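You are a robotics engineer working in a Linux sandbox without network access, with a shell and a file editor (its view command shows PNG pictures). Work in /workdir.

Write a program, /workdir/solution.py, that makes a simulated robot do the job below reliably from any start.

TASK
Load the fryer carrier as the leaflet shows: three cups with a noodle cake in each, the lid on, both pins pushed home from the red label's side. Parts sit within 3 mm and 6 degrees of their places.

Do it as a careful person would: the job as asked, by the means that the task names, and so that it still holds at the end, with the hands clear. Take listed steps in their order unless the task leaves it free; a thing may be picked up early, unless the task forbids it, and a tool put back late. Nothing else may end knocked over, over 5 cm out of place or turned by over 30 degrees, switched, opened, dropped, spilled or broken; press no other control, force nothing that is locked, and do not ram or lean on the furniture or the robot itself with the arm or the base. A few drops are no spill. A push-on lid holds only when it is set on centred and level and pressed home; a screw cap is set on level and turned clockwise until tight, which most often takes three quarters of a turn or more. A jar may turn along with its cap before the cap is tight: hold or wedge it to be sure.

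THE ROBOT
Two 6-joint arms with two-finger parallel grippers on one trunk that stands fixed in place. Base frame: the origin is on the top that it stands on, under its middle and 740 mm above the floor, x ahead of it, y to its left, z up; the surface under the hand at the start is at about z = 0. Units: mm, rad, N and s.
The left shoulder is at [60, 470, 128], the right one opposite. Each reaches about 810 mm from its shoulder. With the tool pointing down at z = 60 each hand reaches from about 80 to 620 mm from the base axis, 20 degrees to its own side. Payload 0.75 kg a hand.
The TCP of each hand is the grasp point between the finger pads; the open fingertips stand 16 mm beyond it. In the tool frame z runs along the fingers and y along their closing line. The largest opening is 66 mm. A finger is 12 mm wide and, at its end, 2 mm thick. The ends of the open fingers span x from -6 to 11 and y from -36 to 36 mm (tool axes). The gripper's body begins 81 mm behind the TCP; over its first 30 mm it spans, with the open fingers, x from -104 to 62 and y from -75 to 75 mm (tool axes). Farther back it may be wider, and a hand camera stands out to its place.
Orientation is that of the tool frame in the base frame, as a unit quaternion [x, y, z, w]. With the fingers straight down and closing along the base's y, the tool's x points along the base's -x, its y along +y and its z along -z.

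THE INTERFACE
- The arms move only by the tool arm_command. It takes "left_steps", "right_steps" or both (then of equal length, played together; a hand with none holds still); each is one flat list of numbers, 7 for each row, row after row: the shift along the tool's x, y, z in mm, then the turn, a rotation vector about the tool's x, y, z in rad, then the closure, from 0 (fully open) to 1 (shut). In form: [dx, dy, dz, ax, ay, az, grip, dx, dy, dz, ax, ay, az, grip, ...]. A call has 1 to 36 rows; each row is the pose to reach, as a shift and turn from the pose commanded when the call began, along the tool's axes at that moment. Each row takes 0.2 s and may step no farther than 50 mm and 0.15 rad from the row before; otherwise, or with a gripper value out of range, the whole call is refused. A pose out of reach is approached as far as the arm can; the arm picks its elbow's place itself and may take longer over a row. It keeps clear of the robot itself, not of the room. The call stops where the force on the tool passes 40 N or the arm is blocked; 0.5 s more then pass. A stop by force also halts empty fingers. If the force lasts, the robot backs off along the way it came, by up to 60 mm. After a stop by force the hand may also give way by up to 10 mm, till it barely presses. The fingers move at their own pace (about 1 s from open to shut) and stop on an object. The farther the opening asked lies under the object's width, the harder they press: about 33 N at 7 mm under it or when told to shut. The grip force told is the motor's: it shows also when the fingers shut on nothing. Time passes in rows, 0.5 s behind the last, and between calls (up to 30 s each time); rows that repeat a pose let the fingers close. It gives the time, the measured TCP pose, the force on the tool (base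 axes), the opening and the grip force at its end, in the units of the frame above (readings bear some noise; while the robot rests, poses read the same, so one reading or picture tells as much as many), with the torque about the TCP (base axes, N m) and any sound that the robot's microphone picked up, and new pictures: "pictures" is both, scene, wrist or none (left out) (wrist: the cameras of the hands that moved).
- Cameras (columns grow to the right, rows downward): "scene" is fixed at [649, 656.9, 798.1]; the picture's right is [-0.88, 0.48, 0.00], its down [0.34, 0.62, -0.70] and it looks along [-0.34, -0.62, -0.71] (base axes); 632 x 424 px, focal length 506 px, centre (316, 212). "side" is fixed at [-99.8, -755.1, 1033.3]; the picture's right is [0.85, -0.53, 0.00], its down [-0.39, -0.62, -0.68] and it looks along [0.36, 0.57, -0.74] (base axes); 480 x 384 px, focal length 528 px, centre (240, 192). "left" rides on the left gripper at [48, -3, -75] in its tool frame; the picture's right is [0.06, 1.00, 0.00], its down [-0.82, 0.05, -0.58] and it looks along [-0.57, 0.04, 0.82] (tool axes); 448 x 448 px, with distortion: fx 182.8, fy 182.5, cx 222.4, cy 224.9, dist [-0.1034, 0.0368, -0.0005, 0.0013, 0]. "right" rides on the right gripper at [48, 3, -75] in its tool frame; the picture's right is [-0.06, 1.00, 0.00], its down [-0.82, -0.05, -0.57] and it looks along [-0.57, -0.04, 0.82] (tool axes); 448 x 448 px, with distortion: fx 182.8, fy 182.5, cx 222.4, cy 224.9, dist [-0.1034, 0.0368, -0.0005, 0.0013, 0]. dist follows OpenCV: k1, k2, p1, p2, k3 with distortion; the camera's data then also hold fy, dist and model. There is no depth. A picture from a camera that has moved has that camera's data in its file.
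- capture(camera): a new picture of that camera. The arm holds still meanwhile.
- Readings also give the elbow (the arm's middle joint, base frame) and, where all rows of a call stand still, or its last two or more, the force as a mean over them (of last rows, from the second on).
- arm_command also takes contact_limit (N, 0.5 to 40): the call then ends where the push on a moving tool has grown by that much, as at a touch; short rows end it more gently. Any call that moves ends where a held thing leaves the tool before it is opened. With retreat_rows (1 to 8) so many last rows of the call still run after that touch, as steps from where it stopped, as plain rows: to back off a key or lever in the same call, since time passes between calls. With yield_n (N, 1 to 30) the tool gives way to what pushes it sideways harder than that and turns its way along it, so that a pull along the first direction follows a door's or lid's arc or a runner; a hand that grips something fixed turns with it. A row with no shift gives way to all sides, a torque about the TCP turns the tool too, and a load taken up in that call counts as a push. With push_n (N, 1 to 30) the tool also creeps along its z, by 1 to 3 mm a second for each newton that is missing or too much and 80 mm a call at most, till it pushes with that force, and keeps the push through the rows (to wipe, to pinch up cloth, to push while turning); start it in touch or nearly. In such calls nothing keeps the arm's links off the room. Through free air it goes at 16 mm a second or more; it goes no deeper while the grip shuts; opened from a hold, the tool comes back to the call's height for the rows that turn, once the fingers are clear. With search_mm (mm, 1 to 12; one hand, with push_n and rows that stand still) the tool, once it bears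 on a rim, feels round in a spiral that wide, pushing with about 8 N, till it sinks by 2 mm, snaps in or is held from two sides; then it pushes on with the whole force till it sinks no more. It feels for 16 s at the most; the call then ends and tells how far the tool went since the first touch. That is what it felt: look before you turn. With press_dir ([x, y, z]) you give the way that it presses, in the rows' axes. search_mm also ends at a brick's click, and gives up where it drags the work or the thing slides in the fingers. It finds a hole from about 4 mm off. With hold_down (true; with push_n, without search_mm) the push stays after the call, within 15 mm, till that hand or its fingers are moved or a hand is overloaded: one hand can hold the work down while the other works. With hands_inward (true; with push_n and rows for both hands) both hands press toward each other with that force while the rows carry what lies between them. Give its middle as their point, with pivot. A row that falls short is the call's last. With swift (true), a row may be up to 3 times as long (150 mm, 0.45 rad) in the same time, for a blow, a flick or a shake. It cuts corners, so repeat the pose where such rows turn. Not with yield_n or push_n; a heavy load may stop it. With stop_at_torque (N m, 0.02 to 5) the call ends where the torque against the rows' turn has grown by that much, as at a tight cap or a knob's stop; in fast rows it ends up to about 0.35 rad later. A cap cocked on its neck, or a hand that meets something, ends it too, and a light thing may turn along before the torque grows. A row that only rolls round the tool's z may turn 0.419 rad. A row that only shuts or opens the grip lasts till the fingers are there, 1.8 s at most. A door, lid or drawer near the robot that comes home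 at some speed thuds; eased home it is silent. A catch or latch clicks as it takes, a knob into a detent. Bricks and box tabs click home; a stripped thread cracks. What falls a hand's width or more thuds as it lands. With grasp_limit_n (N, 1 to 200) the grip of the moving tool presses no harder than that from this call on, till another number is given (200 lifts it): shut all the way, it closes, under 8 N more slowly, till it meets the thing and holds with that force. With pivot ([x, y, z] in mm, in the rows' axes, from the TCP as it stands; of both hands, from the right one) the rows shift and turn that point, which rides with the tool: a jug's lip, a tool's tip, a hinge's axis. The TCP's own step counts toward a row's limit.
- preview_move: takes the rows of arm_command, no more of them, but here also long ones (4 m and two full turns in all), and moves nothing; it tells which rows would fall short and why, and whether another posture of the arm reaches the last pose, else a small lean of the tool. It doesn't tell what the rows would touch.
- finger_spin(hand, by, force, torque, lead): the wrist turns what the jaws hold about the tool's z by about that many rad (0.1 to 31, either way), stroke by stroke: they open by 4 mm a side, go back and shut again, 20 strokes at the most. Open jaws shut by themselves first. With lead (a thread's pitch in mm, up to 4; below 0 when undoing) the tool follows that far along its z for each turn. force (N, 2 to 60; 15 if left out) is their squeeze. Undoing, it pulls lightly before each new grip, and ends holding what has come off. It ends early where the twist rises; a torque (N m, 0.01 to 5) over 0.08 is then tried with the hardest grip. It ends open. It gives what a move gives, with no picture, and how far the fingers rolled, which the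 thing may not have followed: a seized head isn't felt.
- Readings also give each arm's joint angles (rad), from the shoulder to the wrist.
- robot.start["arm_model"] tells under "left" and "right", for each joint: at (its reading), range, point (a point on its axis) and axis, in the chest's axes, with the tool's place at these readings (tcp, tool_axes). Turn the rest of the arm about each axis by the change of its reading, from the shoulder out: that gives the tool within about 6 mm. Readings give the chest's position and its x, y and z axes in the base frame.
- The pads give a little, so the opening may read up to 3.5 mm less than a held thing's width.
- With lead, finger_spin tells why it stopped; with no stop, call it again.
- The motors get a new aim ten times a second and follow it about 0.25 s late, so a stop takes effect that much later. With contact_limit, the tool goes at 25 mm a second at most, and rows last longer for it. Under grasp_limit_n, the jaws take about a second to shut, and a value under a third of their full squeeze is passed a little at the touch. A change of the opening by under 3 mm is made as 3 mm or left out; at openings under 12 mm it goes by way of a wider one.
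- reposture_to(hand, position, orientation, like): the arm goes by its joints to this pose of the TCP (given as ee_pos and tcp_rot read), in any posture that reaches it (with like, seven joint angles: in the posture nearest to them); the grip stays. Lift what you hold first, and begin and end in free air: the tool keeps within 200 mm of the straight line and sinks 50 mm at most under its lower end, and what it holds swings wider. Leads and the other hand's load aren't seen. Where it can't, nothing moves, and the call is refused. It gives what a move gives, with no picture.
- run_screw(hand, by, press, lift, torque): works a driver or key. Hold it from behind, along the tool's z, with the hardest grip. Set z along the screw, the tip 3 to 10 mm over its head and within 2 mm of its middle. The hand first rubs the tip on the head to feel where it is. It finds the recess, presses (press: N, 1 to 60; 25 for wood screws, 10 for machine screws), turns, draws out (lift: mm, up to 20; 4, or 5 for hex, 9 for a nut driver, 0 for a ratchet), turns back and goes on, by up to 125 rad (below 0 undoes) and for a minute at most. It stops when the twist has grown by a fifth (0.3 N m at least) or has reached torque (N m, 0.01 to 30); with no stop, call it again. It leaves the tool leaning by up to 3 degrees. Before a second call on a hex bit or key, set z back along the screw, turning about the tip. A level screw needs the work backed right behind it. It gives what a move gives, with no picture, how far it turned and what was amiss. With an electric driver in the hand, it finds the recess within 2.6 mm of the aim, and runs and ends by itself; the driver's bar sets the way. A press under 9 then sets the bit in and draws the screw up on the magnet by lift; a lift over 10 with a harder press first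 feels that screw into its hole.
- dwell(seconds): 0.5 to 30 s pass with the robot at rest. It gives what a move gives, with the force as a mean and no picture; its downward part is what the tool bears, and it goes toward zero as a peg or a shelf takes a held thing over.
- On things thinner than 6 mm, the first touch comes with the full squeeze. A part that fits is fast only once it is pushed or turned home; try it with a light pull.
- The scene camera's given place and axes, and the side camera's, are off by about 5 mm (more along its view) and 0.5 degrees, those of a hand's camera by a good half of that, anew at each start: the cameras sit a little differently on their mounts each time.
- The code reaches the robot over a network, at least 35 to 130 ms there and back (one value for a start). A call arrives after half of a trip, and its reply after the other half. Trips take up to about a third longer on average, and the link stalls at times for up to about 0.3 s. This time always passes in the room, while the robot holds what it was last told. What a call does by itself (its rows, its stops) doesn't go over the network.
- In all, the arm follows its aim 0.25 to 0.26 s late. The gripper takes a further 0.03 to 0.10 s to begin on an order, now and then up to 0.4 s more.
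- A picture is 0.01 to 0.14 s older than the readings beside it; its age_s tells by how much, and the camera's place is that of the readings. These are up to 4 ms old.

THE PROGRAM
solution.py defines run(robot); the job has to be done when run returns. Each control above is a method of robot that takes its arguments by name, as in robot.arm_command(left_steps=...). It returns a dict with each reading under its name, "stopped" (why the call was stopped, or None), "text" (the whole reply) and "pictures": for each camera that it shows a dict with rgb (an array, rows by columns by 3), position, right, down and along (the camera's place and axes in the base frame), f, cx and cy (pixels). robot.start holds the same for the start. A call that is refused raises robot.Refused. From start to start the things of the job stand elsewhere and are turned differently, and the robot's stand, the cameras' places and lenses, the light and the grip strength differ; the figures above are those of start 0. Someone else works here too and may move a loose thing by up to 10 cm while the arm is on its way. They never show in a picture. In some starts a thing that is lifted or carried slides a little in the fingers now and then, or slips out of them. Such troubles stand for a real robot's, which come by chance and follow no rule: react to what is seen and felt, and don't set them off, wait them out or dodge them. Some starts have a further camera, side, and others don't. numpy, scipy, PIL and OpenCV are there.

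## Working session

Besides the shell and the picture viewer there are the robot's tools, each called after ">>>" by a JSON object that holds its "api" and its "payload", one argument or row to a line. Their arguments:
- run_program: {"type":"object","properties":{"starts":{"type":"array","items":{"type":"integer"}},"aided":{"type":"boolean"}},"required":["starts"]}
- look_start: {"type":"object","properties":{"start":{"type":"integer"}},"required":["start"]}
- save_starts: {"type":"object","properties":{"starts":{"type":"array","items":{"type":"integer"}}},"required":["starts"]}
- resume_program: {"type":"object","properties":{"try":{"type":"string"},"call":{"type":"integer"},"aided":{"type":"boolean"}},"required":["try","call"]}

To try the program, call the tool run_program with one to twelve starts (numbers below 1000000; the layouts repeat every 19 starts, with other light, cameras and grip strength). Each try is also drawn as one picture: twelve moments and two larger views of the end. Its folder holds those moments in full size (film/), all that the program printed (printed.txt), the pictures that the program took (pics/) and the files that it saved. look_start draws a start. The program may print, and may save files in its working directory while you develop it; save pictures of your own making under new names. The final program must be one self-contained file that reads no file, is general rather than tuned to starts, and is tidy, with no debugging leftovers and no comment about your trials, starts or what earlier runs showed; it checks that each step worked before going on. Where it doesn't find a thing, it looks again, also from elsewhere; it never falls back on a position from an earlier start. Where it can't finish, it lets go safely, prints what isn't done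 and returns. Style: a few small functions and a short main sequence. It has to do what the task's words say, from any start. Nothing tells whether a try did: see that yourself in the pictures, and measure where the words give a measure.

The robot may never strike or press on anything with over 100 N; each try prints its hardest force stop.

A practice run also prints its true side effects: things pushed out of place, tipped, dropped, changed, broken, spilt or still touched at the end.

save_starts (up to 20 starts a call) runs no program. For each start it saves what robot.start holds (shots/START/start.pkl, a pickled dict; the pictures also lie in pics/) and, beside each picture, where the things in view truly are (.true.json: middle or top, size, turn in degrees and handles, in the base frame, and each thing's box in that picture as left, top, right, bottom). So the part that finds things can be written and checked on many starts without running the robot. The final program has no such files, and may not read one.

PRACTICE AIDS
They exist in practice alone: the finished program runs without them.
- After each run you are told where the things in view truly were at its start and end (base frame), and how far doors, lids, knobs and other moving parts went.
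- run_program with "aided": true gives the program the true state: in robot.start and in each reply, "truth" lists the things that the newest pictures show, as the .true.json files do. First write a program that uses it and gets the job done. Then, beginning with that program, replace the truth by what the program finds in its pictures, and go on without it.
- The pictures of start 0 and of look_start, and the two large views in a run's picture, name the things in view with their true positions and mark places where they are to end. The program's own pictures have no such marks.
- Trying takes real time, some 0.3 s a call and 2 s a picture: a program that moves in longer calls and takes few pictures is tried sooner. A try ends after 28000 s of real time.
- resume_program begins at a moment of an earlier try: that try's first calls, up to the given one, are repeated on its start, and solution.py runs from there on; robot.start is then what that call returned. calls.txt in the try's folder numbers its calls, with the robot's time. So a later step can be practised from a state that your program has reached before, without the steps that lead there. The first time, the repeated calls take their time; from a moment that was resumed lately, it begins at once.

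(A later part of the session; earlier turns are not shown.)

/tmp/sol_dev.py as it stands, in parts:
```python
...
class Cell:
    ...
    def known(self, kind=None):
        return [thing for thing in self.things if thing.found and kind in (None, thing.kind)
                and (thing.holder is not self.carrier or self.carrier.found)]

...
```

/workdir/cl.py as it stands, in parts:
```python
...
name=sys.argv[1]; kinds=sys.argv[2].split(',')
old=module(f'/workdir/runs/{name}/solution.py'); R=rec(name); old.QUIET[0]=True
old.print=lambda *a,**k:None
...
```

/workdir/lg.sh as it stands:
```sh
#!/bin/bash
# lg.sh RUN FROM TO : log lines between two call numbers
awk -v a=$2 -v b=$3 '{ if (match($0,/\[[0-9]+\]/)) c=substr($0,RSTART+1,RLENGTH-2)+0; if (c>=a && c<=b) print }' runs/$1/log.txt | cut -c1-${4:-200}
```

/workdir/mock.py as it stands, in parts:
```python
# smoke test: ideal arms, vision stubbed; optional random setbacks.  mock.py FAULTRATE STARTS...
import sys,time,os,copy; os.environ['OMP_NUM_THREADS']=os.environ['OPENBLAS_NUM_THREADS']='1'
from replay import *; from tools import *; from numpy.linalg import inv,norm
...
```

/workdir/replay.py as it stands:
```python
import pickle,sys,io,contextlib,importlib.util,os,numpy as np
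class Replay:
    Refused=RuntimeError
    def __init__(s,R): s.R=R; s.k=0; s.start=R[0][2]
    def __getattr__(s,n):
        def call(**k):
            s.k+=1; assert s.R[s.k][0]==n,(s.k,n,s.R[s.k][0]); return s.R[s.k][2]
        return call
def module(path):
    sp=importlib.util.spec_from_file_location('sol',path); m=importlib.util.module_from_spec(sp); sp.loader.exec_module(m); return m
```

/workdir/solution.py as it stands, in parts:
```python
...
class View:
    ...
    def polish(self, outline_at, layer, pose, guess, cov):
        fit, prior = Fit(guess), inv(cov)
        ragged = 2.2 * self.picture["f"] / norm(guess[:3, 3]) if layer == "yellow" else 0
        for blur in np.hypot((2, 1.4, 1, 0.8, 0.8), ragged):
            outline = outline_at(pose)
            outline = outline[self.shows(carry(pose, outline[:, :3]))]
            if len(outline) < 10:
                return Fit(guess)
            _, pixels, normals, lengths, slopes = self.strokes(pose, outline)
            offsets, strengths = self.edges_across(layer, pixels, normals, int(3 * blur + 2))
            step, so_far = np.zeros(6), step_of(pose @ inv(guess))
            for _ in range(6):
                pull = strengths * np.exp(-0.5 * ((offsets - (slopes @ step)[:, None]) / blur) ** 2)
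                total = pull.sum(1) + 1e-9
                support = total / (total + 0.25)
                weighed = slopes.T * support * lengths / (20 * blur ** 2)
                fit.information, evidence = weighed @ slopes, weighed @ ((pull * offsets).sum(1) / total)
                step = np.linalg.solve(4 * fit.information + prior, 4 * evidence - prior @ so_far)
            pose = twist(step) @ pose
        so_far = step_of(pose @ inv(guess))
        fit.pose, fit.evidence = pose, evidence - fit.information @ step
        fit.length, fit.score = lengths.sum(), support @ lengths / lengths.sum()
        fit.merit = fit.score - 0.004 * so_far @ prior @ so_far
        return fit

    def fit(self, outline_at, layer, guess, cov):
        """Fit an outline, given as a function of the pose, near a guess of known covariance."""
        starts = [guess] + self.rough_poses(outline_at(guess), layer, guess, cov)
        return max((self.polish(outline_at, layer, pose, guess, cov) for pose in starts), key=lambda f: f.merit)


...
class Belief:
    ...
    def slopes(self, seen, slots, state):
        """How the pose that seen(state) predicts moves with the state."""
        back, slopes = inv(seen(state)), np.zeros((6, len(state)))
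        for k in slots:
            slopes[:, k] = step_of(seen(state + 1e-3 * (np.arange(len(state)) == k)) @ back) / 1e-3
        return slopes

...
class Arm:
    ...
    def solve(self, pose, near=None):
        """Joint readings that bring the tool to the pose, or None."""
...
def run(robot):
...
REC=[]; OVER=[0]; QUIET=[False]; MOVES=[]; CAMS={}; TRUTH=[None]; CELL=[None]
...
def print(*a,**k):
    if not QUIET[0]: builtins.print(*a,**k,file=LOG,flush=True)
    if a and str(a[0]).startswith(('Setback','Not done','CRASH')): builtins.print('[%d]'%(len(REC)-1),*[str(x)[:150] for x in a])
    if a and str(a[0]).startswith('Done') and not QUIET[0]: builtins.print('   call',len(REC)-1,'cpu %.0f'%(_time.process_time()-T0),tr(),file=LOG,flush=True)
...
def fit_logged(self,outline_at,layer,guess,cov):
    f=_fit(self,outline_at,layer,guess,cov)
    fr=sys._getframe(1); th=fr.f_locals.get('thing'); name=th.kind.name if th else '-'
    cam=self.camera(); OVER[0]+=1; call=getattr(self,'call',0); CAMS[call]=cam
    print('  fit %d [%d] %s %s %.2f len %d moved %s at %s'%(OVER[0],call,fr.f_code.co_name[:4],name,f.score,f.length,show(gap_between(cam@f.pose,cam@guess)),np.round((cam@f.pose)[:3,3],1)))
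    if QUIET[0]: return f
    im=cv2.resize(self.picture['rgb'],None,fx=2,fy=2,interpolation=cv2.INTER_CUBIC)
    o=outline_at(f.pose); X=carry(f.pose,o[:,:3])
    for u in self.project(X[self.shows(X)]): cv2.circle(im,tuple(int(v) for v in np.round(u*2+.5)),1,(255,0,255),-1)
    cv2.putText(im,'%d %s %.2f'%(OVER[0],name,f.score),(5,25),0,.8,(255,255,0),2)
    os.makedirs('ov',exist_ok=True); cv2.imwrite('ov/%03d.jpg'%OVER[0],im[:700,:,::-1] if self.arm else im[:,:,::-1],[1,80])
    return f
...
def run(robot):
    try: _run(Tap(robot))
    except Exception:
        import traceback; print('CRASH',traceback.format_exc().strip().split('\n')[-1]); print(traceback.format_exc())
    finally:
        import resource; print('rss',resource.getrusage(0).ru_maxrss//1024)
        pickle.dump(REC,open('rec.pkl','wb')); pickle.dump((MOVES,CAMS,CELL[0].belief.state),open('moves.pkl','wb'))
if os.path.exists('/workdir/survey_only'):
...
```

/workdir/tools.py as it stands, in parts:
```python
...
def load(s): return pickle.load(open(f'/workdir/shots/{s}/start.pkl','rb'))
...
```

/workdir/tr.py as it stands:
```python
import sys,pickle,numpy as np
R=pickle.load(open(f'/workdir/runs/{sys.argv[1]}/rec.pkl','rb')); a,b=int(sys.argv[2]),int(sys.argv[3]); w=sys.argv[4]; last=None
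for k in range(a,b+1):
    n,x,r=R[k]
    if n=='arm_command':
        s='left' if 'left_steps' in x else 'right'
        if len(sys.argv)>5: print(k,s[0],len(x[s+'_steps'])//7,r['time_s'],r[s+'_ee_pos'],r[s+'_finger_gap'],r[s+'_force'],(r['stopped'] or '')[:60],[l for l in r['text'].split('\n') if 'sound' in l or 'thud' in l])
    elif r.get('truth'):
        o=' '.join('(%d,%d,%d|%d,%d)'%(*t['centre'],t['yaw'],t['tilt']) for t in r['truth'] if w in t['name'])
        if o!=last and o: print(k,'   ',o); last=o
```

>>> {"api": "run_program", "payload": {
  "starts": [109,110,111,112,113,97,101,102],
  "aided": true
}}

```text
start 109: the program ran to its end; ended at 1353 s after 702 calls; force stops 0; side effects: none; picture: runs/037_start109/film.png
truly, at the start (base frame, mm): fryer carrier middle [387.0, 71.0, 43.0], turned -91.0 degrees; perforated steel cup middle [216.0, 402.0, 23.0], turned 43.0 degrees; small noodle cake middle [133.0, -184.0, 22.0], turned -84.0 degrees; perforated steel cup middle [71.0, 321.0, 23.0], turned -40.0 degrees; small noodle cake middle [205.0, -252.0, 22.0], turned -44.0 degrees; perforated steel cup middle [312.0, 319.0, 23.0], turned -16.0 degrees; small noodle cake middle [262.0, -172.0, 22.0], turned -4.0 degrees; carrier lid middle [534.0, 392.0, 16.0], turned 68.0 degrees; brass locking pin middle [134.0, -4.0, 9.0], turned 72.0 degrees; brass locking pin middle [402.0, -126.0, 9.0], turned -118.0 degrees; white cake dish middle [201.0, -215.0, 8.0], turned -84.0 degrees; leaflet middle [631.0, -169.0, 133.0], turned -91.0 degrees
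truly, at the end (base frame, mm): fryer carrier middle [381.0, 72.0, 43.0], turned -90.0 degrees; perforated steel cup middle [306.0, 72.0, 31.0], turned 147.0 degrees; small noodle cake middle [306.0, 70.0, 30.0], turned -128.0 degrees; perforated steel cup middle [308.0, 139.0, 31.0], turned -56.0 degrees; small noodle cake middle [303.0, 4.0, 30.0], turned -16.0 degrees; perforated steel cup middle [306.0, 4.0, 31.0], turned -107.0 degrees; small noodle cake middle [307.0, 139.0, 30.0], turned -67.0 degrees; carrier lid middle [308.0, 72.0, 70.0], turned 90.0 degrees; brass locking pin middle [305.0, 184.0, 67.0], turned -91.0 degrees; brass locking pin middle [303.0, -40.0, 67.0], turned -90.0 degrees; white cake dish middle [201.0, -215.0, 8.0], turned -84.0 degrees
[74] Setback: the way is out of reach
[185] Setback: the cup is not where it was
[287] Setback: TEST DROP cake h 105 tilt 0.5 []
[290] Setback: the cake has slipped
[484] Setback: TEST DROP lid h 100 tilt 0.0 []
[488] Setback: the lid has slipped

start 110: the program ran to its end; ended at 1783 s after 875 calls; force stops 0; side effects: none; picture: runs/037_start110/film.png
truly, at the start (base frame, mm): fryer carrier middle [377.0, 37.0, 43.0], turned -90.0 degrees; perforated steel cup middle [147.0, 135.0, 23.0], turned 95.0 degrees; small noodle cake middle [268.0, -209.0, 22.0], turned -98.0 degrees; perforated steel cup middle [24.0, 245.0, 23.0], turned -75.0 degrees; small noodle cake middle [321.0, -293.0, 22.0], turned -58.0 degrees; perforated steel cup middle [174.0, 379.0, 23.0], turned -67.0 degrees; small noodle cake middle [397.0, -228.0, 22.0], turned -18.0 degrees; carrier lid middle [464.0, 368.0, 16.0], turned -120.0 degrees; brass locking pin middle [166.0, 266.0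, 9.0], turned 53.0 degrees; brass locking pin middle [107.0, 10.0, 9.0], turned -43.0 degrees; white cake dish middle [327.0, -255.0, 8.0], turned -98.0 degrees; leaflet middle [633.0, -196.0, 133.0], turned -91.0 degrees
truly, at the end (base frame, mm): fryer carrier middle [390.0, 107.0, 43.0], turned -89.0 degrees; perforated steel cup middle [316.0, 39.0, 31.0], turned -145.0 degrees; small noodle cake middle [317.0, 103.0, 30.0], turned -171.0 degrees; perforated steel cup middle [316.0, 174.0, 31.0], turned -99.0 degrees; small noodle cake middle [315.0, 40.0, 30.0], turned -13.0 degrees; perforated steel cup middle [316.0, 105.0, 31.0], turned 125.0 degrees; small noodle cake middle [317.0, 177.0, 30.0], turned 13.0 degrees; carrier lid middle [316.0, 105.0, 70.0], turned 91.0 degrees; brass locking pin middle [314.0, -7.0, 67.0], turned -90.0 degrees; brass locking pin middle [311.0, 218.0, 67.0], turned -89.0 degrees; white cake dish middle [327.0, -255.0, 8.0], turned -98.0 degrees; leaflet middle [633.0, -196.0, 133.0], turned -91.0 degrees
[47] Setback: the carrier is not seen well
[213] Setback: TEST DROP cup h 96 tilt 0.4 [(' cup', [20.0, 147.0, 28.0], 90)]
[216] Setback: the cup has slipped
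[474] Setback: TEST DROP cake h 129 tilt 0.8 []
[477] Setback: the cake has slipped
[692] Setback: TEST DROP pin h 108 tilt 0.3 [(' pin', [211.0, 217.0, 9.0], 45)]
[696] Setback: the pin has slipped

start 111: the program ran to its end; ended at 1369 s after 718 calls; force stops 0; side effects: none; picture: runs/037_start111/film.png
truly, at the start (base frame, mm): fryer carrier middle [212.0, 117.0, 43.0], turned -101.0 degrees; perforated steel cup middle [-81.0, 129.0, 23.0], turned -133.0 degrees; small noodle cake middle [129.0, -180.0, 22.0], turned -70.0 degrees; perforated steel cup middle [-63.0, 343.0, 23.0], turned 130.0 degrees; small noodle cake middle [216.0, -228.0, 22.0], turned -30.0 degrees; perforated steel cup middle [178.0, 336.0, 23.0], turned -87.0 degrees; small noodle cake middle [251.0, -135.0, 22.0], turned 10.0 degrees; carrier lid middle [341.0, 452.0, 16.0], turned -118.0 degrees; brass locking pin middle [84.0, 308.0, 9.0], turned -50.0 degrees; brass locking pin middle [29.0, 184.0, 9.0], turned 163.0 degrees; leaflet middle [475.0, -94.0, 133.0], turned -88.0 degrees; white cake dish middle [203.0, -192.0, 8.0], turned -70.0 degrees
truly, at the end (base frame, mm): fryer carrier middle [230.0, 95.0, 43.0], turned -99.0 degrees; perforated steel cup middle [146.0, 41.0, 31.0], turned -109.0 degrees; small noodle cake middle [144.0, 40.0, 30.0], turned -19.0 degrees; perforated steel cup middle [167.0, 175.0, 31.0], turned 151.0 degrees; small noodle cake middle [154.0, 107.0, 30.0], turned 83.0 degrees; perforated steel cup middle [156.0, 107.0, 31.0], turned -158.0 degrees; small noodle cake middle [168.0, 177.0, 30.0], turned -19.0 degrees; carrier lid middle [157.0, 107.0, 70.0], turned 81.0 degrees; brass locking pin middle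 [172.0, 219.0, 67.0], turned -99.0 degrees; brass locking pin middle [135.0, -3.0, 67.0], turned -99.0 degrees; white cake dish middle [203.0, -192.0, 8.0], turned -70.0 degrees; leaflet middle [475.0, -94.0, 133.0], turned -88.0 degrees
[90] Setback: TEST DROP cup h 133 tilt 0.4 []
[93] Setback: the cup has slipped
[299] Setback: TEST DROP cake h 133 tilt 0.3 []
[302] Setback: the cake has slipped
[464] Setback: TEST DROP lid h 115 tilt 0.0 []
[468] Setback: the lid has slipped

start 112: the program ran to its end; ended at 1466 s after 781 calls; force stops 0; side effects: none; picture: runs/037_start112/film.png
truly, at the start (base frame, mm): fryer carrier middle [409.0, 119.0, 43.0], turned -86.0 degrees; perforated steel cup middle [89.0, 179.0, 23.0], turned -64.0 degrees; small noodle cake middle [303.0, -140.0, 22.0], turned -103.0 degrees; perforated steel cup middle [217.0, 170.0, 23.0], turned -40.0 degrees; small noodle cake middle [349.0, -228.0, 22.0], turned -63.0 degrees; perforated steel cup middle [175.0, 365.0, 23.0], turned -36.0 degrees; small noodle cake middle [429.0, -169.0, 22.0], turned -23.0 degrees; carrier lid middle [419.0, 438.0, 16.0], turned 79.0 degrees; brass locking pin middle [218.0, 270.0, 9.0], turned -20.0 degrees; brass locking pin middle [131.0, 286.0, 9.0], turned -102.0 degrees; white cake dish middle [358.0, -191.0, 8.0], turned -103.0 degrees; leaflet middle [673.0, -129.0, 133.0], turned -89.0 degrees
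truly, at the end (base frame, mm): fryer carrier middle [402.0, 121.0, 43.0], turned -85.0 degrees; perforated steel cup middle [334.0, 46.0, 31.0], turned 63.0 degrees; perforated steel cup middle [329.0, 114.0, 31.0], turned -4.0 degrees; perforated steel cup middle [322.0, 181.0, 31.0], turned -44.0 degrees; carrier lid middle [328.0, 113.0, 70.0], turned 95.0 degrees; brass locking pin middle [315.0, 225.0, 67.0], turned 95.0 degrees; brass locking pin middle [335.0, 2.0, 67.0], turned -85.0 degrees; white cake dish middle [358.0, -191.0, 8.0], turned -103.0 degrees
[77] Setback: TEST DROP cup h 95 tilt 0.7 []
[80] Setback: the cup has slipped
[189] Setback: the cup is not where it was
[281] Setback: TEST DROP cake h 93 tilt 0.5 []
[284] Setback: the cake has slipped
[503] Setback: TEST DROP pin h 134 tilt 0.5 [(' pin', [199.0, 386.0, 9.0], 180)]
[507] Setback: the pin has slipped
[693] Setback: the pin has slipped

start 113: the program ran to its end; ended at 978 s after 583 calls; force stops 3, the hardest at 41 N; side effects: none; picture: runs/037_start113/film.png
truly, at the start (base frame, mm): fryer carrier middle [435.0, 32.0, 43.0], turned -89.0 degrees; perforated steel cup middle [438.0, 354.0, 23.0], turned -130.0 degrees; small noodle cake middle [141.0, -204.0, 22.0], turned -84.0 degrees; perforated steel cup middle [306.0, 371.0, 23.0], turned 105.0 degrees; small noodle cake middle [213.0, -272.0, 22.0], turned -44.0 degrees; perforated steel cup middle [157.0, 346.0, 23.0], turned 29.0 degrees; small noodle cake middle [270.0, -191.0, 22.0], turned -4.0 degrees; carrier lid middle [385.0, 255.0, 16.0], turned 176.0 degrees; brass locking pin middle [227.0, 142.0, 9.0], turned 149.0 degrees; brass locking pin middle [501.0, -226.0, 9.0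], turned -120.0 degrees; white cake dish middle [209.0, -234.0, 8.0], turned -84.0 degrees; leaflet middle [675.0, -246.0, 133.0], turned -90.0 degrees
truly, at the end (base frame, mm): fryer carrier middle [436.0, 31.0, 43.0], turned -89.0 degrees; perforated steel cup middle [363.0, -37.0, 31.0], turned 171.0 degrees; small noodle cake middle [364.0, -37.0, 30.0], turned -111.0 degrees; perforated steel cup middle [361.0, 29.0, 31.0], turned -75.0 degrees; small noodle cake middle [359.0, 31.0, 30.0], turned -85.0 degrees; perforated steel cup middle [360.0, 97.0, 31.0], turned 161.0 degrees; small noodle cake middle [361.0, 97.0, 30.0], turned 74.0 degrees; carrier lid middle [162.0, 47.0, 16.0], turned -45.0 degrees; brass locking pin middle [227.0, 142.0, 9.0], turned 149.0 degrees; brass locking pin middle [501.0, -226.0, 9.0], turned -120.0 degrees; white cake dish middle [209.0, -234.0, 8.0], turned -84.0 degrees
[80] Setback: TEST DROP cup h 117 tilt 0.9 []
[83] Setback: the cup has slipped
[254] Setback: TEST DROP cake h 103 tilt 0.7 []
[257] Setback: the cake has slipped
[352] Setback: the right arm stopped in row 1 (right hand): the held thing left the tool; the commanded pose is now the measured one
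[439] Setback: the left arm stopped in row 4 (left hand): the force on the tool passed its limit at 41 N (the readings are from after the stop); the commanded pose i
[457] Setback: the lid doesn't go in
[484] Setback: the lid doesn't go in
[505] Setback: the left arm stopped in row 4 (left hand): the force on the tool passed its limit at 40 N (the readings are from after the stop); the commanded pose i
[525] Setback: the lid doesn't go in
[546] Setback: the left arm stopped in row 4 (left hand): the force on the tool passed its limit at 40 N (the readings are from after the stop); the commanded pose i
[564] Setback: the lid doesn't go in
[571] Not done: lid, pin 1, pin 2

start 97: the program ran to its end; ended at 1421 s after 690 calls; force stops 0; side effects: none; picture: runs/037_start97/film.png
truly, at the start (base frame, mm): fryer carrier middle [285.0, 138.0, 43.0], turned 95.0 degrees; perforated steel cup middle [50.0, 333.0, 23.0], turned -113.0 degrees; small noodle cake middle [130.0, -205.0, 22.0], turned -84.0 degrees; perforated steel cup middle [229.0, 444.0, 23.0], turned 106.0 degrees; small noodle cake middle [202.0, -273.0, 22.0], turned -44.0 degrees; perforated steel cup middle [322.0, 449.0, 23.0], turned 180.0 degrees; small noodle cake middle [260.0, -192.0, 22.0], turned -4.0 degrees; carrier lid middle [512.0, 251.0, 16.0], turned -69.0 degrees; brass locking pin middle [472.0, -3.0, 9.0], turned 4.0 degrees; brass locking pin middle [236.0, -47.0, 9.0], turned -55.0 degrees; leaflet middle [625.0, -125.0, 133.0], turned -89.0 degrees; white cake dish middle [199.0, -236.0, 8.0], turned -84.0 degrees
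truly, at the end (base frame, mm): fryer carrier middle [269.0, 120.0, 43.0], turned 93.0 degrees; perforated steel cup middle [346.0, 56.0, 31.0], turned 40.0 degrees; perforated steel cup middle [343.0, 124.0, 31.0], turned 3.0 degrees; perforated steel cup middle [340.0, 192.0, 31.0], turned 48.0 degrees; carrier lid middle [343.0, 123.0, 70.0], turned 93.0 degrees; brass locking pin middle [499.0, -72.0, 9.0], turned 0.0 degrees; brass locking pin middle [341.0, 236.0, 67.0], turned -87.0 degrees; white cake dish middle [199.0, -236.0, 8.0], turned -84.0 degrees
[77] Setback: TEST DROP cup h 112 tilt 0.4 []
[80] Setback: the cup has slipped
[270] Setback: TEST DROP cake h 100 tilt 0.8 []
[274] Setback: the cake has slipped
[530] Setback: TEST DROP pin h 139 tilt 0.8 [(' pin', [289.0, -41.0, 9.0], 135)]
[542] Setback: the pin has slipped
[672] Setback: the pin is not where it was
[677] Setback: no way to reach the pin
[679] Setback: no way to reach the pin
[681] Setback: no way to reach the pin
[683] Setback: no way to reach the pin
[685] Setback: no way to reach the pin
[687] Setback: no way to reach the pin
[689] Not done: pin 2

start 101: the program ran to its end; ended at 1354 s after 729 calls; force stops 0; side effects: none; picture: runs/037_start101/film.png
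truly, at the start (base frame, mm): fryer carrier middle [419.0, 110.0, 43.0], turned -1.0 degrees; perforated steel cup middle [164.0, 266.0, 23.0], turned 141.0 degrees; small noodle cake middle [204.0, -105.0, 22.0], turned -113.0 degrees; perforated steel cup middle [393.0, 329.0, 23.0], turned -6.0 degrees; small noodle cake middle [234.0, -200.0, 22.0], turned -73.0 degrees; perforated steel cup middle [342.0, 409.0, 23.0], turned -92.0 degrees; small noodle cake middle [323.0, -157.0, 22.0], turned -33.0 degrees; carrier lid middle [614.0, 391.0, 16.0], turned 162.0 degrees; brass locking pin middle [215.0, 120.0, 9.0], turned -72.0 degrees; brass locking pin middle [240.0, 35.0, 9.0], turned -95.0 degrees; white cake dish middle [249.0, -165.0, 8.0], turned -113.0 degrees; leaflet middle [670.0, -70.0, 133.0], turned -89.0 degrees
truly, at the end (base frame, mm): fryer carrier middle [399.0, 129.0, 43.0], turned -2.0 degrees; perforated steel cup middle [464.0, 52.0, 31.0], turned -115.0 degrees; small noodle cake middle [465.0, 54.0, 30.0], turned -62.0 degrees; perforated steel cup middle [327.0, 57.0, 31.0], turned 76.0 degrees; small noodle cake middle [326.0, 56.0, 30.0], turned -139.0 degrees; perforated steel cup middle [397.0, 54.0, 31.0], turned -79.0 degrees; small noodle cake middle [399.0, 53.0, 30.0], turned -104.0 degrees; carrier lid middle [395.0, 55.0, 70.0], turned 177.0 degrees; brass locking pin middle [284.0, 56.0, 67.0], turned -3.0 degrees; brass locking pin middle [508.0, 47.0, 67.0], turned -2.0 degrees; white cake dish middle [249.0, -165.0, 8.0], turned -113.0 degrees
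[77] Setback: TEST DROP cup h 95 tilt 0.9 []
[80] Setback: the cup has slipped
[233] Setback: the left arm stopped in row 6 (left hand): the held thing left the tool; the commanded pose is now the measured one
[290] Setback: the cake was missed
[312] Setback: TEST DROP cake h 131 tilt 0.6 []
[315] Setback: the cake has slipped
[478] Setback: TEST DROP lid h 111 tilt 0.0 []
[481] Setback: the lid has slipped

start 102: the program ran to its end; ended at 1087 s after 594 calls; force stops 0; side effects: none; picture: runs/037_start102/film.png
truly, at the start (base frame, mm): fryer carrier middle [398.0, 87.0, 43.0], turned -91.0 degrees; perforated steel cup middle [206.0, 337.0, 23.0], turned 31.0 degrees; small noodle cake middle [182.0, -169.0, 22.0], turned -76.0 degrees; perforated steel cup middle [168.0, 91.0, 23.0], turned -142.0 degrees; small noodle cake middle [263.0, -226.0, 22.0], turned -36.0 degrees; perforated steel cup middle [406.0, 289.0, 23.0], turned 12.0 degrees; small noodle cake middle [308.0, -138.0, 22.0], turned 4.0 degrees; carrier lid middle [633.0, 316.0, 16.0], turned 82.0 degrees; brass locking pin middle [236.0, 240.0, 9.0], turned -14.0 degrees; brass locking pin middle [130.0, 197.0, 9.0], turned -168.0 degrees; white cake dish middle [254.0, -189.0, 8.0], turned -76.0 degrees; leaflet middle [664.0, -102.0, 133.0], turned -95.0 degrees
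truly, at the end (base frame, mm): fryer carrier middle [391.0, 88.0, 43.0], turned -91.0 degrees; perforated steel cup middle [318.0, 157.0, 31.0], turned 29.0 degrees; small noodle cake middle [314.0, 23.0, 30.0], turned -48.0 degrees; perforated steel cup middle [315.0, 21.0, 31.0], turned 179.0 degrees; small noodle cake middle [316.0, 89.0, 30.0], turned 70.0 degrees; perforated steel cup middle [316.0, 90.0, 31.0], turned -35.0 degrees; small noodle cake middle [319.0, 160.0, 30.0], turned -34.0 degrees; carrier lid middle [317.0, 89.0, 70.0], turned 89.0 degrees; brass locking pin middle [311.0, -22.0, 67.0], turned -91.0 degrees; brass locking pin middle [316.0, 202.0, 67.0], turned 89.0 degrees; white cake dish middle [254.0, -189.0, 8.0], turned -76.0 degrees
[78] Setback: TEST DROP cup h 109 tilt 0.4 []
[81] Setback: the cup has slipped
[102] Setback: the cup is not where it was
[206] Setback: TEST DROP cake h 116 tilt 0.4 []
[209] Setback: the cake has slipped
[419] Setback: TEST DROP pin h 101 tilt 0.4 [(' pin', [93.0, 107.0, 9.0], 180)]
[423] Setback: the pin has slipped
```

```bash
cd /workdir && ./lg.sh 037_start113 345 460 170 | grep -v "settle\|yellow 0 1.00\|fit.*obse \(cake\|cup\)" | tail -75; python3 tr.py 037_start113 425 460 lid
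```

```text
  fit 384 [359] meas cake 0.77 len 214 moved [0.8 0.8 0.5] [ 1.3 -1.7 -0. ] at [369.8  34.7 132.9]
  fit 385 [359] meas cake 0.78 len 210 moved [1.9 1.9 0.1] [ 8.8 -9.1 -0.1] at [370.9  35.8 132.5]
  yellow 0 0.99
  load [359] cake  [-0.5  0.  -1. ] [ 0.  -0.1 -0. ]
  fit 386 [359] obse carrier 0.74 len 934 moved [ 0.2 -0.6  0.6] [-0.1 -0.2  0. ] at [371.4  33.    0.6]
  fit 387 [361] meas cake 0.76 len 215 moved [0.8 0.6 0.6] [ 1.2 -1.9  0. ] at [371.4  35.   64.5]
  fit 388 [361] meas cake 0.78 len 211 moved [1.9 1.6 0.2] [ 8.2 -8.8 -0.1] at [372.6  36.1  64.1]
  yellow 0 0.96
  load [361] cake  [-0.5 -0.  -0.9] [ 0.1 -0.1 -0. ]
  fit 389 [361] obse carrier 0.73 len 619 moved [-0.3 -0.5 -0. ] [-0.1 -0.3 -0.3] at [370.8  33.   -0. ]
  ENTRY a cake right 0.44 -0.6 -0.3 -0.7 0.7 0.2 -0.8 0.4 1.0
  lower [366] True 2 [-0.  -0.4 -0.8] [-0.   0.2 -0.2] [-7.5, -11.9, -0.5]
  fit 390 [369] obse carrier 0.75 len 903 moved [-0.6  0.5  0.1] [-0.  -0.2  0.1] at [370.4  33.9   0.1]
  yellow 0 0.99
  yellow 2 0.00
Done: cake 2
   call 369 cpu 103 rier(435,32,43|-89,0) cup(361,-37,31|169,0) cake(362,-36,30|-113,0) cup(361,30,31|-75,0) cake(358,32,30|-85,0) cup(360,98,31|164,0)
PICK [369] cake right cost 5.3 [ 302.3 -154.1   40.6] pitch 0.62 [ 1.2  0.2  2.1 -0.9  0.8  1.8]
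  lower [378] True 2 [ 0.1  0.6 -1.5] [-0.2  0.   0.3] [-0.5, 2.0, 5.6]
   [379] ['stopped in row 4 (right hand): the held thing left the tool; the commanded pose is now the measured one']
  fit 393 [381] meas cake 0.77 len 217 moved [0.  0.2 0.9] [-0.3 -2.8  0. ] at [ 305.7 -155.1    4.9]
  fit 394 [381] meas cake 0.78 len 149 moved [1.5 0.1 1. ] [-0.7 -1.6  0.1] at [ 307.2 -155.3    5.1]
  yellow 0 0.95
  load [381] cake ref [-0.5  0.  -0.1] [-0.  -0.2  0. ]
  fit 395 [385] meas cake 0.75 len 211 moved [-0.1  0.1  0.5] [ 1.8 -1.9  0. ] at [370.5 103.4 136.5]
  fit 396 [385] meas cake 0.76 len 214 moved [ 1.2  2.3 -0.5] [ 6.8 -3.9  0. ] at [371.8 105.6 135.4]
  yellow 0 0.90
  load [385] cake  [-0.2  0.  -0.3] [ 0.  -0.1 -0. ]
  fit 397 [385] obse carrier 0.73 len 1101 moved [-0.3 -0.3 -0.7] [-0.  0. -0.] at [370.2  33.4  -0.7]
  fit 398 [387] meas cake 0.77 len 220 moved [0.  0.  0.2] [ 3.  -1.4 -0. ] at [369.9 101.3  68.4]
  fit 399 [387] meas cake 0.78 len 214 moved [ 1.4  2.4 -0.9] [ 8.  -4.6 -0. ] at [371.3 103.7  67.3]
  yellow 0 0.82
  load [387] cake  [-0.1 -0.  -0.1] [-0.  -0.2  0. ]
  fit 400 [387] obse carrier 0.73 len 715 moved [ 0.2 -0.3  0.6] [-0.2  0.1 -0.1] at [370.7  33.3   0.6]
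  ENTRY a cake right 0.61 -0.3 0.7 0.5 0.9 0.3 -0.9 -1.3 0.0
  lower [400] True 2 [ 1.4 -0.4 -0.5] [-0.1  0.1 -0.3] [2.2, 1.4, 3.5]
  fit 401 [406] obse carrier 0.73 len 1082 moved [-0.3 -0.1 -0.5] [-0.2  0.1  0. ] at [370.3  33.5  -0.5]
  yellow 0 0.99
  yellow 2 0.00
Done: cake 3
   call 406 cpu 106 rier(435,32,43|-89,0) cup(361,-37,31|169,0) cake(362,-36,30|-113,0) cup(361,30,31|-75,0) cake(358,32,30|-85,0) cup(360,98,31|164,0) cake(361,98,30|76,
PICK [406] lid left cost 2.3 [394.3 258.4  27.3] pitch 0.25 [ 0.6  0.2  2.1 -0.2  0.7  0.7]
  fit 402 [411] obse lid 0.66 len 1043 moved [ 0.4 -0.5  0.4] [ 0.  -0.2 -0.3] at [394.8 257.9   0.4]
  fit 403 [413] obse lid 0.18 len 1238 moved [-0.6  4.2 -0.6] [0.1 0.1 0.2] at [393.7 262.5  -0.6]
  fit 404 [413] obse lid 0.52 len 1158 moved [ 20.  -30.9  -0.6] [-0.2  0.  -0. ] at [414.4 227.4  -0.6]
  lower [417] True 2 [-0.5  0.5 -0.3] [ 0.1  0.1 -0. ] [2.9, -2.1, 6.0]
  fingers [418] left 0 15.5 32.7
  fit 405 [419] meas lid 0.60 len 906 moved [-0.3 -0.  -0.6] [-0.  -0.1  0. ] at [413.9 228.   -0.6]
  fit 406 [419] meas lid 0.60 len 904 moved [-0.4 -0.  -0.6] [ 0.1 -0.1  0. ] at [413.9 228.   -0.6]
  load [419] lid ref [ 0.4 -0.   0.4] [-0.  -0.1 -0. ]
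  fit 407 [423] meas lid 0.58 len 910 moved [-0.   0.7 -0.1] [-0.1  0.4 -0.1] at [301.8  34.3 139.9]
  fit 408 [423] meas lid 0.60 len 906 moved [ 0.  -0.4 -0.2] [ 0.   0.3 -0. ] at [301.8  33.2 139.8]
  load [423] lid  [ 0.4  0.1 -0.1] [ 0.4 -0.1 -0. ]
  fit 409 [423] obse carrier 0.74 len 615 moved [ 1.7 -0.5 -0.3] [0.  0.1 0.1] at [372.1  33.3  -0.3]
  fit 410 [426] meas lid 0.60 len 906 moved [-0.   0.9 -0.2] [-0.1  0.   0. ] at [372.2  33.   96.2]
  fit 411 [426] meas lid 0.60 len 900 moved [ 0.  -0.7 -0.3] [ 0.1  0.4 -0. ] at [372.2  31.4  96.2]
  load [426] lid  [0.6 0.  0. ] [ 0.  -0.1 -0. ]
  fit 412 [426] obse carrier 0.70 len 536 moved [1.5 2.  0.4] [ 0.  -0.1 -0.7] at [372.4  35.6   0.4]
  feel [434] True 2 [ 0.  -3.3  2.9] [-0.5 -0.  -0.2] [13.1, -15.9, -0.7]
   [439] ['stopped in row 4 (left hand): the force on the tool passed its limit at 41 N (the readings are from after the stop); the commanded pose is now the measured one
Setback: the left arm stopped in row 4 (left hand): the force on the tool passed its limit at 41 N (the readings are from after the stop); the commanded pose is now the m
  fit 413 [446] meas lid 0.54 len 900 moved [-0.1 -1.3  3. ] [-3.8 -0.9 -0.3] at [301.7  33.3 132.7]
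  fit 414 [446] meas lid 0.63 len 886 moved [  0.2 -11.2   8. ] [-8.9  0.  -0.3] at [302.   23.5 137.6]
  load [446] lid  [-0.8 -0.2 -2.7] [-0.7 -3.4  0.4]
  fit 415 [446] obse carrier 0.74 len 568 moved [-1.3 -1.1 -0.9] [0.1 0.3 0.2] at [369.8  33.1  -0.9]
  fit 416 [449] meas lid 0.54 len 921 moved [-0.2 -1.9  2.8] [-3.9 -0.8 -0.4] at [369.8  32.2  95.6]
  fit 417 [449] meas lid 0.61 len 929 moved [ 0.3 -8.7  7.6] [-9.5  0.4 -0.4] at [370.3  25.5 100.3]
  load [449] lid  [-0.9 -0.3 -2.5] [-0.6 -3.5  0.5]
  fit 418 [449] obse carrier 0.72 len 558 moved [2.  1.7 0.4] [ 0.  -0.1 -0.6] at [372.3  35.    0.4]
  feel [451] True 1 [-0.4 -1.   0.1] [ 0.  -0.   0.5] [2.9, -2.9, 1.9]
  lower [456] False 5 [ 1.2 -1.3  9.8] [-0.7 -0.5  0.1] [-17.7, 21.3, 28.0]
  fit 419 [457] meas lid 0.47 len 874 moved [ 0.1 -1.5  0.4] [-2.9 -1.7  0.8] at [372.4  32.5  60.1]
  fit 420 [457] meas lid 0.59 len 905 moved [ 0.3 -5.7  5. ] [-9.  -0.4  0.5] at [372.5  28.4  64.8]
  load [457] lid TURNED [-4.1  0.  -4.2] [-0.3 -9.  -0.4]
Setback: the lid doesn't go in
426     (363,-2,113|91,0)
440     (363,-2,85|91,7)
442     (364,-2,197|91,6)
446     (293,1,154|90,5)
449     (362,0,115|91,3)
457     (364,0,85|91,7)
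```

```bash
cd /workdir && cat > wk.py <<'E'
import sys,os,re; os.environ['OMP_NUM_THREADS']=os.environ['OPENBLAS_NUM_THREADS']='1'
from replay import *; from rv import rec
for name in sys.argv[1:]:
    s=open(f'/workdir/runs/{name}/solution.py').read()
    s=s.replace("        fit.merit = fit.score - 0.004","        A,B=(slopes[:,:3].T*lengths*support)@slopes[:,:3],(slopes[:,:3].T*lengths)@slopes[:,:3]; E=np.eye(3)*np.trace(B)*.002; fit.weak=np.linalg.eigvals(np.linalg.solve(B+E,A+E*fit.score)).real.min()\n        fit.merit = fit.score - 0.004")
    s=s.replace("    if QUIET[0]: return f\n","    print('W',call,fr.f_code.co_name[:4],name,'%.2f %.2f %d'%(f.score,getattr(f,'weak',0),f.length),sys._getframe(2).f_code.co_name); return f\n").replace("pickle.dump(REC,","(REC,")
    d='/tmp/rp_'+name; os.makedirs(d,exist_ok=True); os.chdir(d); open('s.py','w').write(s)
    with contextlib.redirect_stdout(io.StringIO()): module('s.py').run(Replay(rec(name)))
E
(python3 wk.py 037_start113 037_start109 037_start110 037_start111 & python3 wk.py 037_start97 037_start101 037_start102 037_start112; wait); grep -c Done /tmp/rp_037*/log.txt; cat > wk2.py <<'E'
import glob,numpy as np,collections
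D=collections.defaultdict(list)
for f in glob.glob('/tmp/rp_037*/log.txt'):
    for l in open(f):
        if l.startswith('W'):
            _,c,fn,n,s,w,L,up=l.split(); s=float(s); w=float(w)
            if s>.5 and int(L)>35: D[n,fn,up,'113' in f and n=='lid' and int(c)>=413].append((w,s,f[17:-8],c))
for k in sorted(D): v=sorted(D[k]); print(k,len(v),np.percentile([x[0] for x in v],[5,50,95]).round(2),v[:3])
E
python3 wk2.py
```

```text
Still running in the background as job /tmp/bash_jobs.1000/5fbdfad4c38a (pid 3987).
```

```bash
cat /tmp/bash_jobs.1000/5fbdfad4c38a/stdout | cut -c1-190; cd /workdir; python3 tr.py 037_start113 395 420 lid
```

```text
/tmp/rp_037_start101/log.txt:10
/tmp/rp_037_start102/log.txt:10
/tmp/rp_037_start109/log.txt:10
/tmp/rp_037_start110/log.txt:10
/tmp/rp_037_start111/log.txt:10
/tmp/rp_037_start112/log.txt:10
/tmp/rp_037_start113/log.txt:7
/tmp/rp_037_start97/log.txt:9
('-', 'find', 'run', False) 16 [0.77 0.79 0.8 ] [(0.77, 0.79, '111', '0'), (0.77, 0.79, '112', '0'), (0.78, 0.79, '111', '0')]
('cake', 'meas', 'check_load', False) 184 [0.49 0.75 0.78] [(0.4, 0.61, '110', '623'), (0.4, 0.61, '110', '623'), (0.44, 0.64, '112', '392')]
('cake', 'obse', 'confirm', False) 94 [0.75 0.78 0.79] [(0.74, 0.76, '110', '50'), (0.74, 0.77, '112', '32'), (0.75, 0.76, '113', '20')]
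('cake', 'obse', 'look', False) 78 [0.74 0.77 0.78] [(0.72, 0.76, '97', '442'), (0.73, 0.75, '112', '378'), (0.73, 0.76, '101', '373')]
('carrier', 'obse', 'calibrate', False) 81 [0.53 0.64 0.7 ] [(0.45, 0.63, '101', '47'), (0.52, 0.66, '110', '189'), (0.53, 0.65, '97', '51')]
('carrier', 'obse', 'confirm', False) 49 [0.56 0.64 0.7 ] [(0.47, 0.63, '97', '11'), (0.54, 0.61, '110', '129'), (0.55, 0.63, '110', '148')]
('carrier', 'obse', 'look', False) 343 [0.54 0.69 0.75] [(0.32, 0.7, '111', '525'), (0.39, 0.69, '101', '665'), (0.44, 0.69, '109', '580')]
('carrier', 'obse', 'look_across', False) 8 [0.65 0.68 0.7 ] [(0.64, 0.71, '109', '659'), (0.66, 0.69, '110', '827'), (0.67, 0.7, '112', '611')]
('cup', 'meas', 'check_load', False) 222 [0.57 0.68 0.74] [(0.49, 0.62, '110', '323'), (0.49, 0.62, '110', '323'), (0.54, 0.61, '101', '232')]
('cup', 'meas', 'is_in_place', False) 24 [0.51 0.64 0.69] [(0.45, 0.52, '101', '279'), (0.51, 0.61, '109', '217'), (0.52, 0.57, '112', '260')]
('cup', 'obse', 'confirm', False) 109 [0.54 0.66 0.74] [(0.51, 0.6, '110', '161'), (0.53, 0.62, '110', '161'), (0.54, 0.56, '112', '5')]
('cup', 'obse', 'look', False) 75 [0.53 0.68 0.74] [(0.48, 0.52, '112', '187'), (0.52, 0.57, '112', '63'), (0.52, 0.6, '112', '205')]
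('dish', 'obse', 'confirm', False) 39 [0.73 0.77 0.79] [(0.7, 0.74, '112', '11'), (0.71, 0.74, '112', '7'), (0.73, 0.75, '101', '11')]
('leaflet', 'obse', 'confirm', False) 32 [0.57 0.68 0.74] [(0.49, 0.68, '101', '13'), (0.55, 0.71, '111', '32'), (0.58, 0.68, '102', '22')]
('lid', 'meas', 'check_load', False) 62 [0.48 0.63 0.69] [(0.42, 0.73, '101', '471'), (0.47, 0.71, '109', '540'), (0.48, 0.71, '109', '540')]
('lid', 'meas', 'check_load', True) 35 [0.12 0.25 0.37] [(0.08, 0.63, '113', '493'), (0.11, 0.55, '113', '533'), (0.12, 0.55, '113', '556')]
('lid', 'meas', 'is_in_place', False) 7 [0.51 0.63 0.69] [(0.51, 0.58, '101', '548'), (0.52, 0.64, '97', '494'), (0.53, 0.65, '109', '555')]
('lid', 'obse', 'confirm', False) 48 [0.51 0.58 0.67] [(0.5, 0.52, '111', '478'), (0.51, 0.52, '111', '3'), (0.51, 0.52, '111', '476')]
('lid', 'obse', 'look', False) 21 [0.55 0.61 0.67] [(0.4, 0.56, '111', '450'), (0.55, 0.6, '97', '471'), (0.56, 0.59, '101', '526')]
('lid', 'obse', 'look', True) 1 [0.08 0.08 0.08] [(0.08, 0.52, '113', '413')]
('pin', 'meas', 'check_load', False) 251 [0.56 0.68 0.76] [(0.14, 0.6, '97', '542'), (0.17, 0.59, '97', '542'), (0.51, 0.6, '112', '687')]
('pin', 'meas', 'look_across', False) 4 [0.69 0.75 0.8 ] [(0.69, 0.72, '110', '827'), (0.71, 0.75, '112', '611'), (0.79, 0.8, '109', '584')]
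('pin', 'meas', 'squeeze_pin', False) 13 [0.57 0.66 0.74] [(0.56, 0.62, '109', '700'), (0.57, 0.62, '97', '666'), (0.58, 0.62, '111', '716')]
('pin', 'obse', 'confirm', False) 107 [0.44 0.67 0.74] [(0.23, 0.52, '110', '77'), (0.31, 0.51, '110', '97'), (0.31, 0.58, '110', '87')]
('pin', 'obse', 'look', False) 45 [0.41 0.72 0.76] [(0.34, 0.69, '101', '651'), (0.34, 0.71, '102', '455'), (0.41, 0.71, '112', '587')]
398     (385,255,16|176,0)
413     (435,220,16|176,0)
419     (435,222,16|176,0)
```

```bash
cd /workdir && cat plan_test.py | head -30; grep -h "Setback" runs/01[4-7]*/log.txt | cut -c1-50 | sort | uniq -c | sort -rn | head -20; cat > mv.py <<'E'
import sys,glob,pickle,numpy as np
from numpy.linalg import norm
# jumps of things on the table between consecutive truths while not held
for f in sorted(glob.glob('/workdir/runs/'+sys.argv[1]+'/rec.pkl')):
    R=pickle.load(open(f,'rb')); known=[dict(t) for t in R[0][2].get('truth',[])]; out=[]
    for k,(n,x,r) in enumerate(R):
        for t in r.get('truth',[]) if r.get('pictures') else []:
            same=[u for u in known if u['name']==t['name']]
            if any(norm(np.subtract(u['centre'],t['centre']))<12 for u in same): continue
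            m=[u for u in same if abs(u['yaw']-t['yaw'])<6 and abs(u['centre'][2]-t['centre'][2])<2 and 25<norm(np.subtract(u['centre'],t['centre']))<110 and t['centre'][2]<44 and t['centre'][2] not in(30,31)]
            if m: out.append('[%d] %s %s->%s d%.0f'%(k,t['name'][-7:],m[0]['centre'][:2],t['centre'][:2],norm(np.subtract(m[0]['centre'],t['centre']))))
            known.append(t)
    print(f[14:-8],*out)
E
python3 mv.py '0[0-3]*'
```

```text
import sys,time,functools; from replay import *; from tools import *
os.environ['OMP_NUM_THREADS']='1'; os.chdir('/tmp'); m=module('/workdir/solution.py')
for s in map(int,sys.argv[1:]):
    class Rb: start=load(s)
    cell=m.Cell(Rb); t0=time.time()
    for t in truth(s):
        k,p=m.truth_pose(t); f=[x for x in cell.things if x.kind is k and not x.found]
        if f: f[0].put(p,1,1)
    out=[]; C=cell.carrier.pose()
    def do(kind,ways,final):
        loose=[t for t in cell.known(kind) if not t.holder]
        if not loose or not ways: out.append('NONE'); return
        pl=m.cheapest(m.plan_pick(cell,t,t.pose(),ways) for t in loose); txt=''
        relay=m.plan_relay(cell,loose,ways) if pl.cost>m.cheapest(ways).cost+4 else (np.inf,)
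        if relay[0]+1.5<pl.cost:
            _,pl,spot=relay
            txt='(%s%.0f>%d,%d)'%(pl.way.arm.side[0],pl.cost,*spot[:2,3]); pl.thing.put(spot,1,1); pl=m.plan_pick(cell,pl.thing,spot,ways)
        if not pl.way: out.append(kind.name+':FAIL'); return
        out.append('%s:%s%s%.1f/%.1f'%(kind.name[:3],txt,pl.way.arm.side[0],pl.cost,np.arcsin(pl.way.grip[0,2]) if kind is m.PIN else np.arccos(-pl.grip[2,2]))); pl.thing.attach(cell.carrier,final); return pl
    W=lambda k,seat: m.ways_to(cell,m.Thing(m.Belief(),k),C@seat,m.holds_on(cell,k))
    for y in m.WELLS: do(m.CUP,W(m.CUP,m.flat(0,y,m.FLOOR)),m.flat(0,y,m.FLOOR))
    for y in m.WELLS: do(m.CAKE,W(m.CAKE,m.flat(0,y,m.FLOOR+28)),m.flat(0,y,m.FLOOR+3))
    do(m.LID,W(m.LID,m.flat(0,0,m.RIM)),m.flat(0,0,m.RIM))
    for y in m.POSTS:
        pl=do(m.PIN,m.ways_to_post(cell,y,m.holds_on(cell,m.PIN)),m.pin_seat(y))
        if pl: out.append('r%.2f b%d/%.1f'%(pl.way.roll,(pl.way.brace@m.frame((8,0,16)))[1,3],np.arccos(-pl.way.brace[2,2])))
        out.append('sq%.1f'%m.plan_squeeze(cell,y,21)[0])
    print(s,' '.join(out),'%.0fs'%(time.time()-t0),flush=True)
     10 Setback: the cup is not where it was
      5 Setback: the pin is not where it was
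      4 Setback: the carrier is not where it was
      3 Setback: the cup was missed
      2 Setback: the pin doesn't go in
      2 Setback: the left arm stopped in row 7 (left hand)
      2 Setback: the left arm stopped in row 4 (left hand)
      1 Setback: the right arm stopped in row 9 (right han
      1 Setback: the right arm stopped in row 8 (right han
      1 Setback: the right arm stopped in row 6 (right han
      1 Setback: the pin is not home
      1 Setback: the pin has slipped
      1 Setback: the lid doesn't go in
      1 Setback: the left arm stopped in row 5 (left hand)
      1 Setback: the left arm stopped in row 3 (right hand
      1 Setback: the left arm stopped in row 3 (left hand)
      1 Setback: the cup doesn't go in
      1 Setback: the carrier is not seen well
      1 Setback: the cake is not where it was
      1 Setback: no pin is found
013_start40
013_start42
013_start44
013_start47
013_start48
013_start50
013_start51
013_start52
013_start53
013_start54
013_start55
013_start56
015_start76
015_start77
015_start78 [66] eel cup [322.0, 449.0]->[335.0, 531.0] d83
015_start79
015_start80 [64] eel cup [88.0, 217.0]->[97.0, 158.0] d60
015_start81
015_start82
015_start83
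026_start86
027_start86
028_start90 [312] le cake [133.0, -184.0]->[144.0, -152.0] d34
028_start91 [272] le cake [321.0, -293.0]->[328.0, -268.0] d26
028_start92 [68] eel cup [-81.0, 129.0]->[-111.0, 182.0] d61 [262] le cake [129.0, -180.0]->[134.0, -151.0] d29
028_start93 [257] le cake [429.0, -169.0]->[450.0, -153.0] d26
028_start94
028_start95
028_start96 [78] eel cup [207.0, 345.0]->[230.0, 262.0] d86
028_start98 [95] eel cup [254.0, 18.0]->[261.0, 95.0] d77
037_start101 [77] eel cup [342.0, 409.0]->[362.0, 378.0] d37 [570] carrier [419.0, 110.0]->[397.0, 133.0] d32
037_start102 [102] eel cup [206.0, 337.0]->[252.0, 309.0] d54
037_start109 [75] eel cup [312.0, 319.0]->[385.0, 272.0] d87 [185] eel cup [385.0, 272.0]->[426.0, 225.0] d62
037_start110 [41] carrier [377.0, 37.0]->[396.0, 106.0] d72
037_start111 [553] carrier [212.0, 117.0]->[233.0, 93.0] d32
037_start112 [77] eel cup [89.0, 179.0]->[62.0, 151.0] d39 [189] eel cup [217.0, 170.0]->[164.0, 165.0] d53
037_start113 [80] eel cup [438.0, 354.0]->[479.0, 378.0] d48 [413] ier lid [385.0, 255.0]->[435.0, 220.0] d61
037_start97 [513] carrier [285.0, 138.0]->[267.0, 120.0] d25 [672] ing pin [472.0, -3.0]->[499.0, -72.0] d74
```

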